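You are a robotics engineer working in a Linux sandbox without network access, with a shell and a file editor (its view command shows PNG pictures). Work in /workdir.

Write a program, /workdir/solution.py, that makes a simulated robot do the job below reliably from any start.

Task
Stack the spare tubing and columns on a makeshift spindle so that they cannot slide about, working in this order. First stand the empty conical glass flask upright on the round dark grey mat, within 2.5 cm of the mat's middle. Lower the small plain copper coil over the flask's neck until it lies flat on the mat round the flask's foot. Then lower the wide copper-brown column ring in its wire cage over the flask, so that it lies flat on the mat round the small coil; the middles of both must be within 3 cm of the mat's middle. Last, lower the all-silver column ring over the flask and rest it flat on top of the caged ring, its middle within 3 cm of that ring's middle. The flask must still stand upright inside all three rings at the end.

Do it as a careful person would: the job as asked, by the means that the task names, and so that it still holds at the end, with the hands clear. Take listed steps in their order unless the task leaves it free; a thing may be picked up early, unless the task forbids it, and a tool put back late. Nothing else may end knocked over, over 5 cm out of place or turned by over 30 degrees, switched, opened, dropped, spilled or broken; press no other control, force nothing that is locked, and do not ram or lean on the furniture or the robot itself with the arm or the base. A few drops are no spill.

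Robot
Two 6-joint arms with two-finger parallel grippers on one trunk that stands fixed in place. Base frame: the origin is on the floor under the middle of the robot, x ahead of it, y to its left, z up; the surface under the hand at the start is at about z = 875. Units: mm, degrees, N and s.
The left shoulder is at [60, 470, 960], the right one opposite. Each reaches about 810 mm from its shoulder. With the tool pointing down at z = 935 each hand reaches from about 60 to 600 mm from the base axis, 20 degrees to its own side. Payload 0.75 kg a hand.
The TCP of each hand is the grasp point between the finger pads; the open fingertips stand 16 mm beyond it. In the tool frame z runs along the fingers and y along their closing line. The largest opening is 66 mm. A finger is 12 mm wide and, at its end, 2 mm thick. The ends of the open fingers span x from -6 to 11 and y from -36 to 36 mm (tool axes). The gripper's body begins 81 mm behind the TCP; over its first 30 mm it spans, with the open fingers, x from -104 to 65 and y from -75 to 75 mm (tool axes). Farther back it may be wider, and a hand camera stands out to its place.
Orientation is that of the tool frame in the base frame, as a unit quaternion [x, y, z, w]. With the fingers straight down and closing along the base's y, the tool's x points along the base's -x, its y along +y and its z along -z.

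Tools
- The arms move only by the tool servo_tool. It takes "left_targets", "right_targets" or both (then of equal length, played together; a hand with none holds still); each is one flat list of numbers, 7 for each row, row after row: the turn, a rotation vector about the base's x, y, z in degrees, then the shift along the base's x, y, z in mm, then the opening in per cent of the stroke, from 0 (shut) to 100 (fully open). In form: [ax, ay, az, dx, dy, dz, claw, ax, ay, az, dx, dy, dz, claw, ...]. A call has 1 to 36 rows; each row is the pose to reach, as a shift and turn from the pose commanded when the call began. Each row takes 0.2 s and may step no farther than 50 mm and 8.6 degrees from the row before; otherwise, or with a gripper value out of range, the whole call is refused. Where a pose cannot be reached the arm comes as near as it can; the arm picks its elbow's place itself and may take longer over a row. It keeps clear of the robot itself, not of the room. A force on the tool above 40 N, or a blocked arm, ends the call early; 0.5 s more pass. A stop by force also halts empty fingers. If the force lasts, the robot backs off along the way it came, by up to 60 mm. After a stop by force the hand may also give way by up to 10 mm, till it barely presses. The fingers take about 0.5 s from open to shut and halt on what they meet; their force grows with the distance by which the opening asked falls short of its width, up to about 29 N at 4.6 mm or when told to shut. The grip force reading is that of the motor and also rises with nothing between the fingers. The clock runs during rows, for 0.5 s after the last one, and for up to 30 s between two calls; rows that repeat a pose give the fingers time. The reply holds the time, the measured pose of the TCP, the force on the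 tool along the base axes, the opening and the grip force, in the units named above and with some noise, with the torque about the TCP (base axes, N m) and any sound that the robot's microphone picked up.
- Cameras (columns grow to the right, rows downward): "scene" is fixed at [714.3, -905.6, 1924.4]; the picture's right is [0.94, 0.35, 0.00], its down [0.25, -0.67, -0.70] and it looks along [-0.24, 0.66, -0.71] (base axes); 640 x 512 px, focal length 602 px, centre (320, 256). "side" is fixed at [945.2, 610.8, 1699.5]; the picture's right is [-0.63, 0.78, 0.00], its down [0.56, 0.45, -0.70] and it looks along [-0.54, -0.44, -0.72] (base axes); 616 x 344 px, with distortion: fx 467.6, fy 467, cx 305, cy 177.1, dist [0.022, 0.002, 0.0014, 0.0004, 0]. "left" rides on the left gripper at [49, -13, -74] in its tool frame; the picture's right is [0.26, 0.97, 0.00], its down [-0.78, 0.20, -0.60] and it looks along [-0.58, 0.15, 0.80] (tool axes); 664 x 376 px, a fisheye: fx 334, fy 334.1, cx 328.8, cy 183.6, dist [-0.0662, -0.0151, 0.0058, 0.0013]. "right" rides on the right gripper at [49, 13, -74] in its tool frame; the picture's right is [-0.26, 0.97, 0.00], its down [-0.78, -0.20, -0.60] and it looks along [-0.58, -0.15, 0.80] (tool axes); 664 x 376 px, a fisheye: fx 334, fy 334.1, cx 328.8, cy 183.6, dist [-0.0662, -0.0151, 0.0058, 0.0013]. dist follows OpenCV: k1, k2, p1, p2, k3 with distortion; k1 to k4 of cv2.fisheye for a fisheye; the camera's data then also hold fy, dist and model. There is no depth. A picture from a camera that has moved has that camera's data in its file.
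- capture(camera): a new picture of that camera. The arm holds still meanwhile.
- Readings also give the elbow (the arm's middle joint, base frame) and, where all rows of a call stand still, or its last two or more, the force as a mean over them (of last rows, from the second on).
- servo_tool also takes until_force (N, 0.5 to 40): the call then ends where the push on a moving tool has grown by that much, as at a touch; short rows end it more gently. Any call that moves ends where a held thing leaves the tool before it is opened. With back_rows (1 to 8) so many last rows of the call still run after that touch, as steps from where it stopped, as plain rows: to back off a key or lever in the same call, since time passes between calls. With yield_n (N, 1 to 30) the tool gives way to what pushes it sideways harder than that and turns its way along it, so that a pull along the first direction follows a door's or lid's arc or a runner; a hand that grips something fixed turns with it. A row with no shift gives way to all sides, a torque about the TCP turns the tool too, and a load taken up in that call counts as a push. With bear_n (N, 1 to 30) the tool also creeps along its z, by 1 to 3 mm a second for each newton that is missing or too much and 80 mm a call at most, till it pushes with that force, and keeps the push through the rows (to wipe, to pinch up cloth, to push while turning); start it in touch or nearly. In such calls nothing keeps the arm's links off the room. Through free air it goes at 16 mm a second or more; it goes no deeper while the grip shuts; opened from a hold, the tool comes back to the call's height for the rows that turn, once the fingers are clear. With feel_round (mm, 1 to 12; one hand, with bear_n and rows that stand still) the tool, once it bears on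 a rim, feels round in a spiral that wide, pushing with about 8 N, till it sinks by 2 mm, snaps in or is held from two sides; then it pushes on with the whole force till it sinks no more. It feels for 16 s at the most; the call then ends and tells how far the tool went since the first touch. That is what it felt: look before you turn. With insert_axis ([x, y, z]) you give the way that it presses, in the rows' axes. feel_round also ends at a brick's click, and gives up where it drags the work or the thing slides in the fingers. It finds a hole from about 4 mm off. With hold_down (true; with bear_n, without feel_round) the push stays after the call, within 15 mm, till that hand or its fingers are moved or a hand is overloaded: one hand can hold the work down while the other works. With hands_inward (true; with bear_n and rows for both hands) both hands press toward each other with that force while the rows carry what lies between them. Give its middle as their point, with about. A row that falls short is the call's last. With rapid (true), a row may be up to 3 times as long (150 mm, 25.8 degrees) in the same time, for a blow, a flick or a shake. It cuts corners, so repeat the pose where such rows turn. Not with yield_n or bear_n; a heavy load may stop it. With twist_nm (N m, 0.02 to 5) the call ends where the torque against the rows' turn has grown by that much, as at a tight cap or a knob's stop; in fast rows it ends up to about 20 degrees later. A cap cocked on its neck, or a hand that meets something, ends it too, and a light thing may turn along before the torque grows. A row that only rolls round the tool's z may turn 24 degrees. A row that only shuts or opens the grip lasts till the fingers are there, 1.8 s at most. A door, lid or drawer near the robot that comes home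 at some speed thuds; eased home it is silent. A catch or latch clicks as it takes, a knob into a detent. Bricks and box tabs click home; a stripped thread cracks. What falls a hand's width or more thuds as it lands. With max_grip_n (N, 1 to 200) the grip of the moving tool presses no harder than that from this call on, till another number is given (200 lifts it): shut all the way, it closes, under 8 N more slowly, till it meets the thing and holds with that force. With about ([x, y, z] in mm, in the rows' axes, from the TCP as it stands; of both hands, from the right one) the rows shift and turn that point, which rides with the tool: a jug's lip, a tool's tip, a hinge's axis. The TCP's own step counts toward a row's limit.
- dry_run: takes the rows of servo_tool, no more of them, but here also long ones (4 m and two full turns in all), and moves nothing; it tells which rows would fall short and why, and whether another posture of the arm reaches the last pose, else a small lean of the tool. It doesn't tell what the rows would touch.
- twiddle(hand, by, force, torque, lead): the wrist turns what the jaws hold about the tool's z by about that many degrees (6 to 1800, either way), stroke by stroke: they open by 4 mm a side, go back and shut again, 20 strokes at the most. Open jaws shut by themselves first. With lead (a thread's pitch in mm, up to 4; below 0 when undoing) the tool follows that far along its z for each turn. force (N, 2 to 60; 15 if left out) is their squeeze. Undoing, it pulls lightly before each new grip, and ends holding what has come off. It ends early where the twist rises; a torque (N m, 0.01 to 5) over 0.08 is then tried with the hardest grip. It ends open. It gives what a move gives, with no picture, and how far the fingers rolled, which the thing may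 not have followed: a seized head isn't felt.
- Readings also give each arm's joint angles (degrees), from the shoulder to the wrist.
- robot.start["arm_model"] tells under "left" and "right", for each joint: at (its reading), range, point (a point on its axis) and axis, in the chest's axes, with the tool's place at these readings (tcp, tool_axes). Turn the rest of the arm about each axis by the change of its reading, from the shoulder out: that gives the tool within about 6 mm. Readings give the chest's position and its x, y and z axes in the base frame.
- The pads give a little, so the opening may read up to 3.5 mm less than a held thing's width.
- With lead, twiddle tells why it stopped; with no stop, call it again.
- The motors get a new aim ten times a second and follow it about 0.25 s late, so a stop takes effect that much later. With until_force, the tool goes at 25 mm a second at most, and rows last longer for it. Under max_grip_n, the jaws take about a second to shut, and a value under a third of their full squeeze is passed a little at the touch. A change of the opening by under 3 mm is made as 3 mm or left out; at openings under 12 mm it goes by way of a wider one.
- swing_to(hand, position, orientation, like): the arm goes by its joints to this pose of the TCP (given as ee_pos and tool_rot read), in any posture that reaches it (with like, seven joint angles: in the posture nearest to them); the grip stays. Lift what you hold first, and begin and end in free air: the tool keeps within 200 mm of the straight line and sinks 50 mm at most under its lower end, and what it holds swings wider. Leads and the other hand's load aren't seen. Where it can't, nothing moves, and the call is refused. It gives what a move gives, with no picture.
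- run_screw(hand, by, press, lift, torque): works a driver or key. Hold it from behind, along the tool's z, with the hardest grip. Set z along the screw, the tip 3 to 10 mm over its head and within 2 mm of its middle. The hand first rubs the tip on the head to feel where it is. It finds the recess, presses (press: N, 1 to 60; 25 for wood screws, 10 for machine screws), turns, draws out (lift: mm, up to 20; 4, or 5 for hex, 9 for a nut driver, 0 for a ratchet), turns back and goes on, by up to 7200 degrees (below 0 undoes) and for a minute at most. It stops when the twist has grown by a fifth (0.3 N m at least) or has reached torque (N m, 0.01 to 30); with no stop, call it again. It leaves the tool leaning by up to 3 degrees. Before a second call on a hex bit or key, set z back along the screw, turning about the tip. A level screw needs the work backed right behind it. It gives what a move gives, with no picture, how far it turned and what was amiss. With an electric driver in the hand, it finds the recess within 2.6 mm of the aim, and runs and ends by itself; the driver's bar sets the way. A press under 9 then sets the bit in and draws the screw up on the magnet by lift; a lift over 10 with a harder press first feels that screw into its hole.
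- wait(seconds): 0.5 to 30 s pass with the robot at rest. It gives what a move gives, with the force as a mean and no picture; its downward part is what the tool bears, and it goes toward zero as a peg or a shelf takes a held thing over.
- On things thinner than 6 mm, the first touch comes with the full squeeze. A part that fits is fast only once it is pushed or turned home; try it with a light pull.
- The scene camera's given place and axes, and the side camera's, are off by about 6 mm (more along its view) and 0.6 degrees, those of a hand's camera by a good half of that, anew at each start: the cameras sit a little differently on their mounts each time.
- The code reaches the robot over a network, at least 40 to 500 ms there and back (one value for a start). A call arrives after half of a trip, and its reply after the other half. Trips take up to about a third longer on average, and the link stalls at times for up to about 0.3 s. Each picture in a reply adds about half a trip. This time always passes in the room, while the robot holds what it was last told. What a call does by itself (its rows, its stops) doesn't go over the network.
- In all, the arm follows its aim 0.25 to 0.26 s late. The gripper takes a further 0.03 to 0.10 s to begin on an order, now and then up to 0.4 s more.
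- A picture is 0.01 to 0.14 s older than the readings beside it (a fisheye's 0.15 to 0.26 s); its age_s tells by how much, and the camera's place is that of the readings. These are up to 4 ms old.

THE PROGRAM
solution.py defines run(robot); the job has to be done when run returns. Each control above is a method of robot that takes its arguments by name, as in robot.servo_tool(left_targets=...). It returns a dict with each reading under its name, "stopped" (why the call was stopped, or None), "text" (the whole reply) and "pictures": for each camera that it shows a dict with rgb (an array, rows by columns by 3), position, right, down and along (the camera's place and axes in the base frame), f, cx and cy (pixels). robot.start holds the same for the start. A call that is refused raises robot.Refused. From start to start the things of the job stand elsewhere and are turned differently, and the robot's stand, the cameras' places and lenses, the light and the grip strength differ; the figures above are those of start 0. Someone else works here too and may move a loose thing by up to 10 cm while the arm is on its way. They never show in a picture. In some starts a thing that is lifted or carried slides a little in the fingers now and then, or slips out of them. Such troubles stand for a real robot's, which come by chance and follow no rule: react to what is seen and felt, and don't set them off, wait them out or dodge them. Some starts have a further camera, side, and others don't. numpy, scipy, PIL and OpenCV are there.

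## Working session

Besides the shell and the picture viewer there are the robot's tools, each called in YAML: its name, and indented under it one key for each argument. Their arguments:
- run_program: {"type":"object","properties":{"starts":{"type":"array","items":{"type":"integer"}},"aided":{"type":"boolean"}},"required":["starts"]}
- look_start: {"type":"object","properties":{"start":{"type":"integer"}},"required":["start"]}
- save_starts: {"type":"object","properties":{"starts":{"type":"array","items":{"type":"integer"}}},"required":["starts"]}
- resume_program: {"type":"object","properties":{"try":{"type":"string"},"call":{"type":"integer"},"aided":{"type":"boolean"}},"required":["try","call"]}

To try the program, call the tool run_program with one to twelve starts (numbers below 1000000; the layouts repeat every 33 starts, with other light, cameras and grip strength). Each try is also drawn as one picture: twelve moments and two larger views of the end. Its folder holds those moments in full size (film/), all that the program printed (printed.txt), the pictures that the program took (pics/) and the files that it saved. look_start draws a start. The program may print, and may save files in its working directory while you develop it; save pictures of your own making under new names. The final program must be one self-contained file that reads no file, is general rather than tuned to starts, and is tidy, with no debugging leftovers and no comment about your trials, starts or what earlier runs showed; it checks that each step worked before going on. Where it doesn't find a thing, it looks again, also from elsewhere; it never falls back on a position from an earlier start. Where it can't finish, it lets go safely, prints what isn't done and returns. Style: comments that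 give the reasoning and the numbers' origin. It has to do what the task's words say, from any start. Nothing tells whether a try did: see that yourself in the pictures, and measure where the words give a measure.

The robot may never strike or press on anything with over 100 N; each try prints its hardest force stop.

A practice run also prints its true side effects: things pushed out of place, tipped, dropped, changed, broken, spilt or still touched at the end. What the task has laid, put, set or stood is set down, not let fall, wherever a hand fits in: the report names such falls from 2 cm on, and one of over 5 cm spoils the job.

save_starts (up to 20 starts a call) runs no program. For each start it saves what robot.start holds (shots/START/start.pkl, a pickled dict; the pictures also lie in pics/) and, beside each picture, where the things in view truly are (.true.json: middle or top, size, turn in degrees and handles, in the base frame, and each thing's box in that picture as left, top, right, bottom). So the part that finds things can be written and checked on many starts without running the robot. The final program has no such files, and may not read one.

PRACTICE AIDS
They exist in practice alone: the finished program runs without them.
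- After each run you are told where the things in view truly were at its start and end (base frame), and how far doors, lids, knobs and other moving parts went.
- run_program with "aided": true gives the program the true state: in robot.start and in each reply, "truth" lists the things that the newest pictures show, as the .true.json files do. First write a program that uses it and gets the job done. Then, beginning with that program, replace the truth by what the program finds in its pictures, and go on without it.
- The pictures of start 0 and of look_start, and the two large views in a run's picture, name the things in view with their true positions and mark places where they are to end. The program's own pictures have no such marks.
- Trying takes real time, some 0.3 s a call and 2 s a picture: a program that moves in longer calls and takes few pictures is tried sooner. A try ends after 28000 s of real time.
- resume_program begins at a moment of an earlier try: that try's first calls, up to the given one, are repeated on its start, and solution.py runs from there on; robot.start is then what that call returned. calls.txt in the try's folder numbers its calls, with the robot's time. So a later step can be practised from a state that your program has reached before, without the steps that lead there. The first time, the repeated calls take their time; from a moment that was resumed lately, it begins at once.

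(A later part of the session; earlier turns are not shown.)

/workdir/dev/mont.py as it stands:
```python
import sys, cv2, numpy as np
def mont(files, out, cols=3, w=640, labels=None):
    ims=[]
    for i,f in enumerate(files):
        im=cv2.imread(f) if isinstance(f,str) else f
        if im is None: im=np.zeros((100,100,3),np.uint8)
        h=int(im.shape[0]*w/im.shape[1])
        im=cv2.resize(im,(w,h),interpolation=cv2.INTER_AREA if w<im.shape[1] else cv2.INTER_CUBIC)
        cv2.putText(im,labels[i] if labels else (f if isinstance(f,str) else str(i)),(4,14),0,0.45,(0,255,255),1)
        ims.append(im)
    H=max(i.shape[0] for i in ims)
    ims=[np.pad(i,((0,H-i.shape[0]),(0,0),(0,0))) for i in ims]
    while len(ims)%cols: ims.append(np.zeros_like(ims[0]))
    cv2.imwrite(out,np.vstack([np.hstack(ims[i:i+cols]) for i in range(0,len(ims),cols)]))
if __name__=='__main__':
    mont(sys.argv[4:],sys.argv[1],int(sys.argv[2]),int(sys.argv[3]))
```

```bash
cd /workdir; cut -c1-210 runs/007_start0/log.txt; echo; tail -32 runs/007_start4/log.txt | cut -c1-210; python dev/mont.py dev/m1.png 3 664 runs/007_start0/ov/*.jpg runs/007_start4/ov/0[56]*.jpg
```

```text
#1 4s park/move r n14 [ 318.4 -471.  1105.6] F [ 3.1  1.7 -5.2] w 66.0 0.1 q [ -1 -18 100   1 100 -61]  flask:512,204,875,t0 
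#2 7s park/move l n12 [ 319.5  471.  1100.5] F [ 6.6 -0.6  0.7] w 66.0 0.1 q [ -1 -18 101   1  98 -61]  flask:512,204,875,t0 
survey {'mat': ([442.0, -18.0], 0.5), 'flask': ([522.0, 209.0], 0.51), 'coil': ([325.0, 204.0], 0.45), 'cage': ([411.0, 517.0], 0.45), 'silver': ([442.0, -349.0], 0.44)}
#5 25s pick/move l n21 [ 518.7  207.3 1027.2] F [ 2.3 -3.   6.5] w 58.0 0.1 q [  42   16   86  -41   56 -112]  flask:512,204,875,t0 
   fit#6 pick/sight/find_near/refind flask [504.9 209.6 869.5] d[-16.8   1.   -7.2] tilt [-1.5  2.8] m 0.35 s 1.00 true-off [-7.1  5.6 -5.5] t0
#7 27s pick/settle/move l n2 [ 510.4  212.2 1004.1] F [ 14.  -14.9   1.8] w 58.0 0.0 q [  41   15   91  -41   53 -109]  flask:512,204,875,t0 
   fit#8 pick/sight/find_near/refind flask [512.2 214.5 871.3] d[-0.3  0.8  2.1] tilt [0.2 0. ] m 0.41 s 1.00 true-off [ 0.2 10.5 -3.7] t0
#9 29s pick/settle/move l n5 [509.  216.2 965. ] F [ 1.1 -3.4  6.7] w 58.0 0.1 q [  41   16   97  -46   46 -102]  flask:512,204,875,t0 
#10 31s pick/settle/move l n2 [509.7 214.2 962.4] F [-11.8  12.1  -2.9] w 58.0 0.0 q [  41   17   96  -45   46 -103]  flask:512,204,875,t0 
   fit#11 pick/sight/find_near/refind flask [512.9 215.6 872. ] d[0.6 1.6 0.7] tilt [-0. -0.] m 0.47 s 1.00 true-off [ 0.9 11.6 -3. ] t0
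#12 34s pick/grip l n3 [510.6 213.3 962.9] F [-5.   5.  -0.5] w 25.0 12.1 q [  41   17   96  -45   47 -103]  flask:512,203,875,t1 
#13 36s pick/move l n4 [509.4 212.2 985.8] F [ 3.  -1.8 -8.5] w 25.0 12.9 q [  41   16   93  -42   50 -107]  flask:511,203,898,t1 
   fit#14 pick/check_hold flask [510.7 214.5 895.3] d[-1.4  0.1 -0.1] tilt [1.2 0.1] m 0.43 s 0.59 true-off [ 0.7 11.5 -3.7] t1
#15 38s stack/move l n2 [ 508.8  211.4 1005.1] F [-0.4  1.  -8.6] w 25.0 13.0 q [  41   15   91  -40   52 -110]  flask:510,203,917,t1 
#16 42s stack/carry/settle/move l n14 [ 440.3  -15.  1001.2] F [-11.6  18.8  -5.1] w 25.0 12.7 q [  57   29   69  -22   45 -142]  flask:437,-23,910,t2 
#17 43s stack/carry/settle/move l n2 [ 440.5  -17.4 1006.2] F [-12.1  19.3  -5.4] w 25.0 12.9 q [  57   29   68  -23   46 -142]  flask:438,-25,916,t2 
   fit#18 stack/aim/check_hold flask [442.7 -17.9 915.1] d[ 0.5  0.3 -0.5] tilt [ 0.2 -0.4] m 0.47 s 0.59 true-off [ 4.7  7.1 -1.9] t2
   fit#18 stack/aim/find_near/refind mat [447.5 -12.9 874.8] d[5.7 5.2 2.2] tilt [-0.2 -0.4] m 0.53 s 0.44 true-off [5.5 3.1 0.3] t0
#19 45s stack/carry/settle/move l n2 [ 445.1  -14.  1000.6] F [ 12.2 -22.7   1.7] w 25.0 12.8 q [  56   29   69  -22   45 -143]  flask:442,-21,909,t2 
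#20 47s stack/carry/settle/move l n2 [ 445.7  -12.2 1004.9] F [  7.8 -12.5  -2.5] w 25.0 12.8 q [  56   29   69  -22   45 -143]  flask:443,-19,914,t1 
#21 48s stack/set_down/carry/settle/move l n4 [444.9  -8.7 981.7] F [ 3.4 -7.2  5.5] w 25.0 13.1 q [  56   29   74  -25   40 -140]  flask:441,-17,891,t1 
#22 50s stack/set_down/carry/settle/move l n2 [444.5  -9.8 979. ] F [-10.3  17.3  -1.9] w 25.0 13.1 q [  56   29   74  -25   40 -139]  flask:441,-19,889,t1 
#23 51s stack/set_down/carry/settle/move l n2 [444.8 -11.2 976.9] F [-11.2  18.2  -3.7] w 25.0 12.8 q [  56   29   74  -25   40 -140]  flask:441,-20,886,t1 
#24 52s stack/set_down/move l n2 [444.9 -12.4 974.5] F [-7.8 11.   0.2] w 25.0 12.9 q [  56   30   73  -25   40 -139]  flask:441,-21,884,t1 
#25 53s stack/set_down/move l n2 [444.1 -13.2 971.2] F [ 2.3 -4.2  5.4] w 25.0 12.6 q [  56   30   74  -25   40 -139]  flask:440,-22,880,t1 
#26 55s stack/set_down/grip l n3 [444.1 -13.2 970.5] F [ 0.2 -1.8  4.3] w 45.0 0.1 q [  56   30   74  -25   40 -140]  flask:440,-21,878,t0 
#27 57s stack/set_down/move l n5 [ 444.4  -15.6 1010.3] F [-0.9  2.2 -9.5] w 45.0 0.1 q [  57   29   67  -22   47 -144]  flask:440,-21,878,t0 
#28 58s stack/set_down/move l n3 [ 445.   -15.9 1038.1] F [ 0.4  0.3 -9. ] w 45.0 0.0 q [  57   29   62  -20   52 -146]  flask:440,-21,878,t0 
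   fit#29 inspect/refind flask [443.8 -17.8 875.9] d[-1.4 -3.7 -4.2] tilt [-1.1 -0. ] m 0.35 s 1.00 true-off [ 3.8  3.2 -2.1] t0
   fit#29 inspect/refind mat [445.8 -10.9 875.1] d[2.  3.7 2.2] tilt [ 0.3 -0.3] m 0.49 s 0.48 true-off [3.8 5.1 0.6] t0
#30 63s pick/move l n13 [ 286.8  238.4 1049.4] F [  6.1 -12.1   2.9] w 36.9 0.1 q [ 63  -5 104 -30  88 -74]  flask:440,-21,878,t0 coil:324,204,875,t0 
   fit#31 pick/sight/find_near/refind coil [309.  217.8 869.4] d[-16.3  14.1  -5.7] tilt [2.8 3.7] m 0.45 s 0.76 true-off [-15.   13.8  -5.6] t0
#32 66s pick/settle/move l n6 [281.2 247.6 940.3] F [-0.9 -2.4  6.2] w 36.9 0.0 q [ 61   1 117 -27  73 -68]  flask:440,-21,878,t0 coil:324,204,875,t0 
#33 67s pick/settle/move l n2 [282.7 244.8 936.2] F [-6.2 11.3 -0.3] w 36.9 0.0 q [ 61   2 117 -27  72 -68]  flask:440,-21,878,t0 coil:324,204,875,t0 
   fit#34 pick/sight/find_near/refind coil [321.3 213.  873.7] d[0.6 4.  1.2] tilt [-1.1 -0.2] m 0.47 s 0.71 true-off [-2.7  9.  -1.3] t0
#35 70s pick/settle/move l n5 [284.1 248.7 892.8] F [ 0.1 -3.6  7.5] w 36.9 0.1 q [ 60   5 122 -29  63 -64]  flask:440,-21,878,t0 coil:324,204,875,t0 
   fit#36 pick/sight/find_near/refind coil [321.8 215.6 873.1] d[0.7 1.3 0.2] tilt [ 0.3 -1.2] m 0.51 s 0.68 true-off [-2.2 11.6 -1.9] t0
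#37 72s pick/grip l n3 [285.1 249.1 892.2] F [ 2.2 -4.7  7.9] w 8.6 28.4 q [ 60   5 122 -29  63 -64]  flask:440,-21,878,t0 coil:323,204,875,t0 
#38 74s pick/move l n4 [283.3 248.3 915. ] F [ -0.5   0.7 -11.6] w 8.6 29.4 q [ 60   3 120 -28  67 -67]  flask:440,-21,878,t0 coil:322,204,897,t0 
   fit#39 pick/check_hold coil [319.  214.8 894.7] d[-1.6 -0.3  0.1] tilt [-0. -0.] m 0.52 s 0.51 true-off [-3.  10.8 -3.3] t0
#40 77s stack/move l n6 [ 285.4  246.  1018.2] F [  0.4   1.4 -11.3] w 8.6 29.4 q [ 60  -4 107 -25  85 -76]  flask:440,-21,878,t0 coil:325,205,1002,t0 
#41 81s stack/carry/settle/move l n14 [ 448.8   34.6 1012.9] F [-16.9  22.6  -9.7] w 8.6 29.5 q [  54   35   51  -17   76 -140]  flask:440,-21,878,t0 coil:439,-17,984,t5 
#42 82s stack/carry/settle/move l n2 [ 451.9   34.  1019.6] F [-4.3  8.7 -9.2] w 8.6 29.0 q [  54   35   50  -18   76 -140]  flask:440,-21,878,t0 coil:443,-18,992,t5 
   fit#43 stack/aim/check_hold coil [444.3 -13.8 999.5] d[-0.6  0.6  0.2] tilt [ 1.  -0.9] m 0.53 s 0.49 true-off [1.3 4.2 0.5] t5
   fit#43 stack/aim/find_near/refind flask [439.9 -22.5 881. ] d[-3.9 -7.8  5.1] tilt [-2.3  0.3] m 0.34 s 0.16 true-off [-0.1 -1.5  3. ] t0
   fit#43 stack/aim/find_near/refind flask [ 447.5 -157.2  879.3] d[  3.2 -14.    3.4] tilt [ 0.1 -2.4] m 0.08 s 0.71 true-off [   7.5 -136.2    1.3] t0
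   fit#43 stack/aim/find_near/refind flask [440.1 -22.9 878.7] d[-1.2  0.3  2.8] tilt [-1.6  0. ] m 0.28 s 0.16 true-off [ 0.1 -1.9  0.7] t0
   fit#43 stack/aim/find_near/refind flask [439.7 -22.1 882.7] d[-13.6 -25.9   6.8] tilt [-3.3  0.8] m 0.29 s 0.15 true-off [-0.3 -1.1  4.7] t0
!! stack/aim the flask is not under the hand

#46 78s stack/carry/settle/move r n2 [ 423.4 -124.7 1005.4] F [ -9.9 -10.1  -1. ] w 25.1 12.5 q [  51    6  104  -36   34 -131]  flask:425,-122,911,t1 
   fit#47 stack/aim/check_hold flask [ 426.8 -125.3  914.8] d[ 0.   0.5 -0.2] tilt [0.2 0. ] m 0.49 s 0.56 true-off [ 1.8 -3.3  2.8] t1
   fit#47 stack/aim/find_near/refind mat [ 427.4 -127.   879.2] d[-0.3  0.5  0.4] tilt [-0.1 -0.3] m 0.50 s 0.43 true-off [ 0.4 -2.   4.7] t0
#48 79s stack/carry/settle/move r n2 [ 424.9 -125.3 1005.9] F [2.9 1.5 4.6] w 25.1 12.2 q [  51    6  104  -38   34 -130]  flask:427,-123,911,t2 
#49 80s stack/set_down/carry/settle/move r n4 [ 422.5 -127.8  980.8] F [1.7 1.1 6.6] w 25.1 12.7 q [  51    8  107  -42   32 -125]  flask:424,-125,886,t1 
#50 82s stack/set_down/move r n2 [ 422.6 -124.8  976.3] F [1.7 2.2 5.3] w 25.1 13.0 q [  51    8  107  -42   30 -124]  flask:424,-122,882,t1 
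#51 82s stack/set_down/move r n2 [ 423.4 -125.7  973.2] F [1.  1.9 6.6] w 25.1 13.2 q [  51    9  108  -43   30 -123]  flask:425,-123,879,t1 
#52 83s stack/set_down/move r n2 [ 424.5 -125.8  971.9] F [2.7 2.7 8.2] w 25.1 12.6 q [  51    9  108  -44   30 -122]  flask:426,-123,878,t1 
#53 84s stack/set_down/move r n2 [ 425.4 -125.5  971.6] F [ 2.5  3.9 11.9] w 25.1 12.8 q [  51    9  108  -45   29 -121]  flask:426,-122,878,t1 
#54 87s stack/set_down/grip r n3 [ 425.4 -125.3  971.8] F [-3.4 -3.9 -1.7] w 45.2 0.0 q [  51    9  108  -45   29 -121]  flask:426,-124,878,t0 
#55 88s stack/set_down/move r n5 [ 423.4 -125.4 1006.6] F [ 1.  -0.7 -9.2] w 45.2 0.1 q [  51    6  103  -36   36 -132]  flask:426,-124,878,t0 
#56 89s stack/set_down/move r n3 [ 423.7 -124.4 1038.1] F [ 0.7  0.7 -9.7] w 45.2 0.1 q [  51    5   99  -32   40 -137]  flask:426,-124,878,t0 
   fit#57 inspect/refind flask [ 425.2 -124.8  879.8] d[-4.9  1.  -1.3] tilt [0.7 1. ] m 0.40 s 1.00 true-off [-0.8 -0.8  1.8] t0
   fit#57 inspect/refind mat [ 428.9 -128.1  879.2] d[ 1.1 -1.4  2.3] tilt [ 0.  -0.3] m 0.50 s 0.47 true-off [ 1.9 -3.1  4.7] t0
#58 92s pick/move r n6 [ 385.6   37.3 1034.2] F [-12.7 -26.5 -10.1] w 38.4 0.1 q [  64   39   41  -22   79 -136]  flask:426,-124,878,t0 coil:373,106,875,t0 
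   fit#59 pick/sight/find_near/refind coil [374.2 103.3 875.5] d[-9.7 -0.6  1.8] tilt [-0.1  2.6] m 0.23 s 0.69 true-off [ 1.2 -2.7  0.5] t0
   fit#59 pick/sight/find_near/refind coil [374.2 103.3 875.4] d[ 1.9 -1.1  1.7] tilt [-0.4  2. ] m 0.23 s 0.69 true-off [ 1.2 -2.7  0.4] t0
   fit#59 pick/sight/find_near/refind coil [291.4  42.1 872. ] d[  6.  -11.2  -1.7] tilt [-2.5  0.4] m 0.03 s 0.88 true-off [-81.6 -63.9  -3. ] t0
   fit#59 pick/sight/find_near/refind coil [390.4   3.6 876.8] d[ 0.  -1.7  3.1] tilt [-0.6  0.2] m 0.04 s 0.60 true-off [  17.4 -102.4    1.8] t0
#60 95s pick/settle/move r n5 [387.9  50.4 941.2] F [1.7 3.7 5. ] w 38.4 0.1 q [  64   43   51  -20   68 -132]  flask:426,-124,878,t0 coil:373,106,875,t0 
#61 96s pick/settle/move r n2 [391.   55.5 939.8] F [-11.  -22.6  -3.1] w 38.4 0.1 q [  64   44   48  -20   68 -132]  flask:426,-124,878,t0 coil:373,106,875,t0 
   fit#62 pick/sight/find_near/refind coil [378.3 101.4 879.7] d[-1.3 -3.   4.1] tilt [ 5.  -2.5] m 0.21 s 0.70 true-off [ 5.3 -4.6  4.7] t0
   fit#62 pick/sight/find_near/refind coil [378.3 101.9 879.5] d[-1.8  3.   3.9] tilt [ 3.7 -1.2] m 0.23 s 0.70 true-off [ 5.3 -4.1  4.5] t0
   fit#62 pick/sight/find_near/refind coil [300.3  35.2 878.5] d[-1.8  2.3  2.9] tilt [0.3 1.8] m 0.05 s 0.30 true-off [-72.7 -70.8   3.5] t0
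   fit#62 pick/sight/find_near/refind coil [408.7 213.4 884.9] d[-16.4  27.5   9.3] tilt [6.2 3.3] m 0.04 s 1.00 true-off [ 35.7 107.4   9.9] t0
#63 99s pick/settle/move r n5 [386.9  45.5 887.6] F [12.3 24.8 -2.4] w 38.4 0.1 q [  63   42   63  -22   54 -126]  flask:426,-124,878,t0 coil:373,106,875,t0 
#64 100s pick/settle/move r n2 [389.5  49.4 896.9] F [ 3.1  6.1 -7.3] w 38.4 0.1 q [  63   42   63  -23   54 -127]  flask:426,-124,878,t0 coil:373,106,875,t0 
   fit#65 pick/sight/find_near/refind coil [376.2 100.6 869.3] d[-0.8  2.7 -7.6] tilt [-4.5  5.5] m 0.20 s 0.67 true-off [ 3.2 -5.4 -5.7] t0
   fit#65 pick/sight/find_near/refind coil [376.2 100.6 869.2] d[-1.3 -0.8 -7.7] tilt [-4.5  5.5] m 0.20 s 0.67 true-off [ 3.2 -5.4 -5.8] t0
   fit#65 pick/sight/find_near/refind coil [369.1 216.3 878. ] d[ 6.6 -2.1  1.1] tilt [-0.1  1.6] m 0.07 s 0.76 true-off [ -3.9 110.3   3. ] t0
   fit#65 pick/sight/find_near/refind coil [379.7 209.7 882. ] d[-3.8 -8.6  5. ] tilt [-2.2  5.5] m 0.08 s 0.84 true-off [  6.7 103.7   7. ] t0
!! pick/sight the copper coil is not under the hand
```

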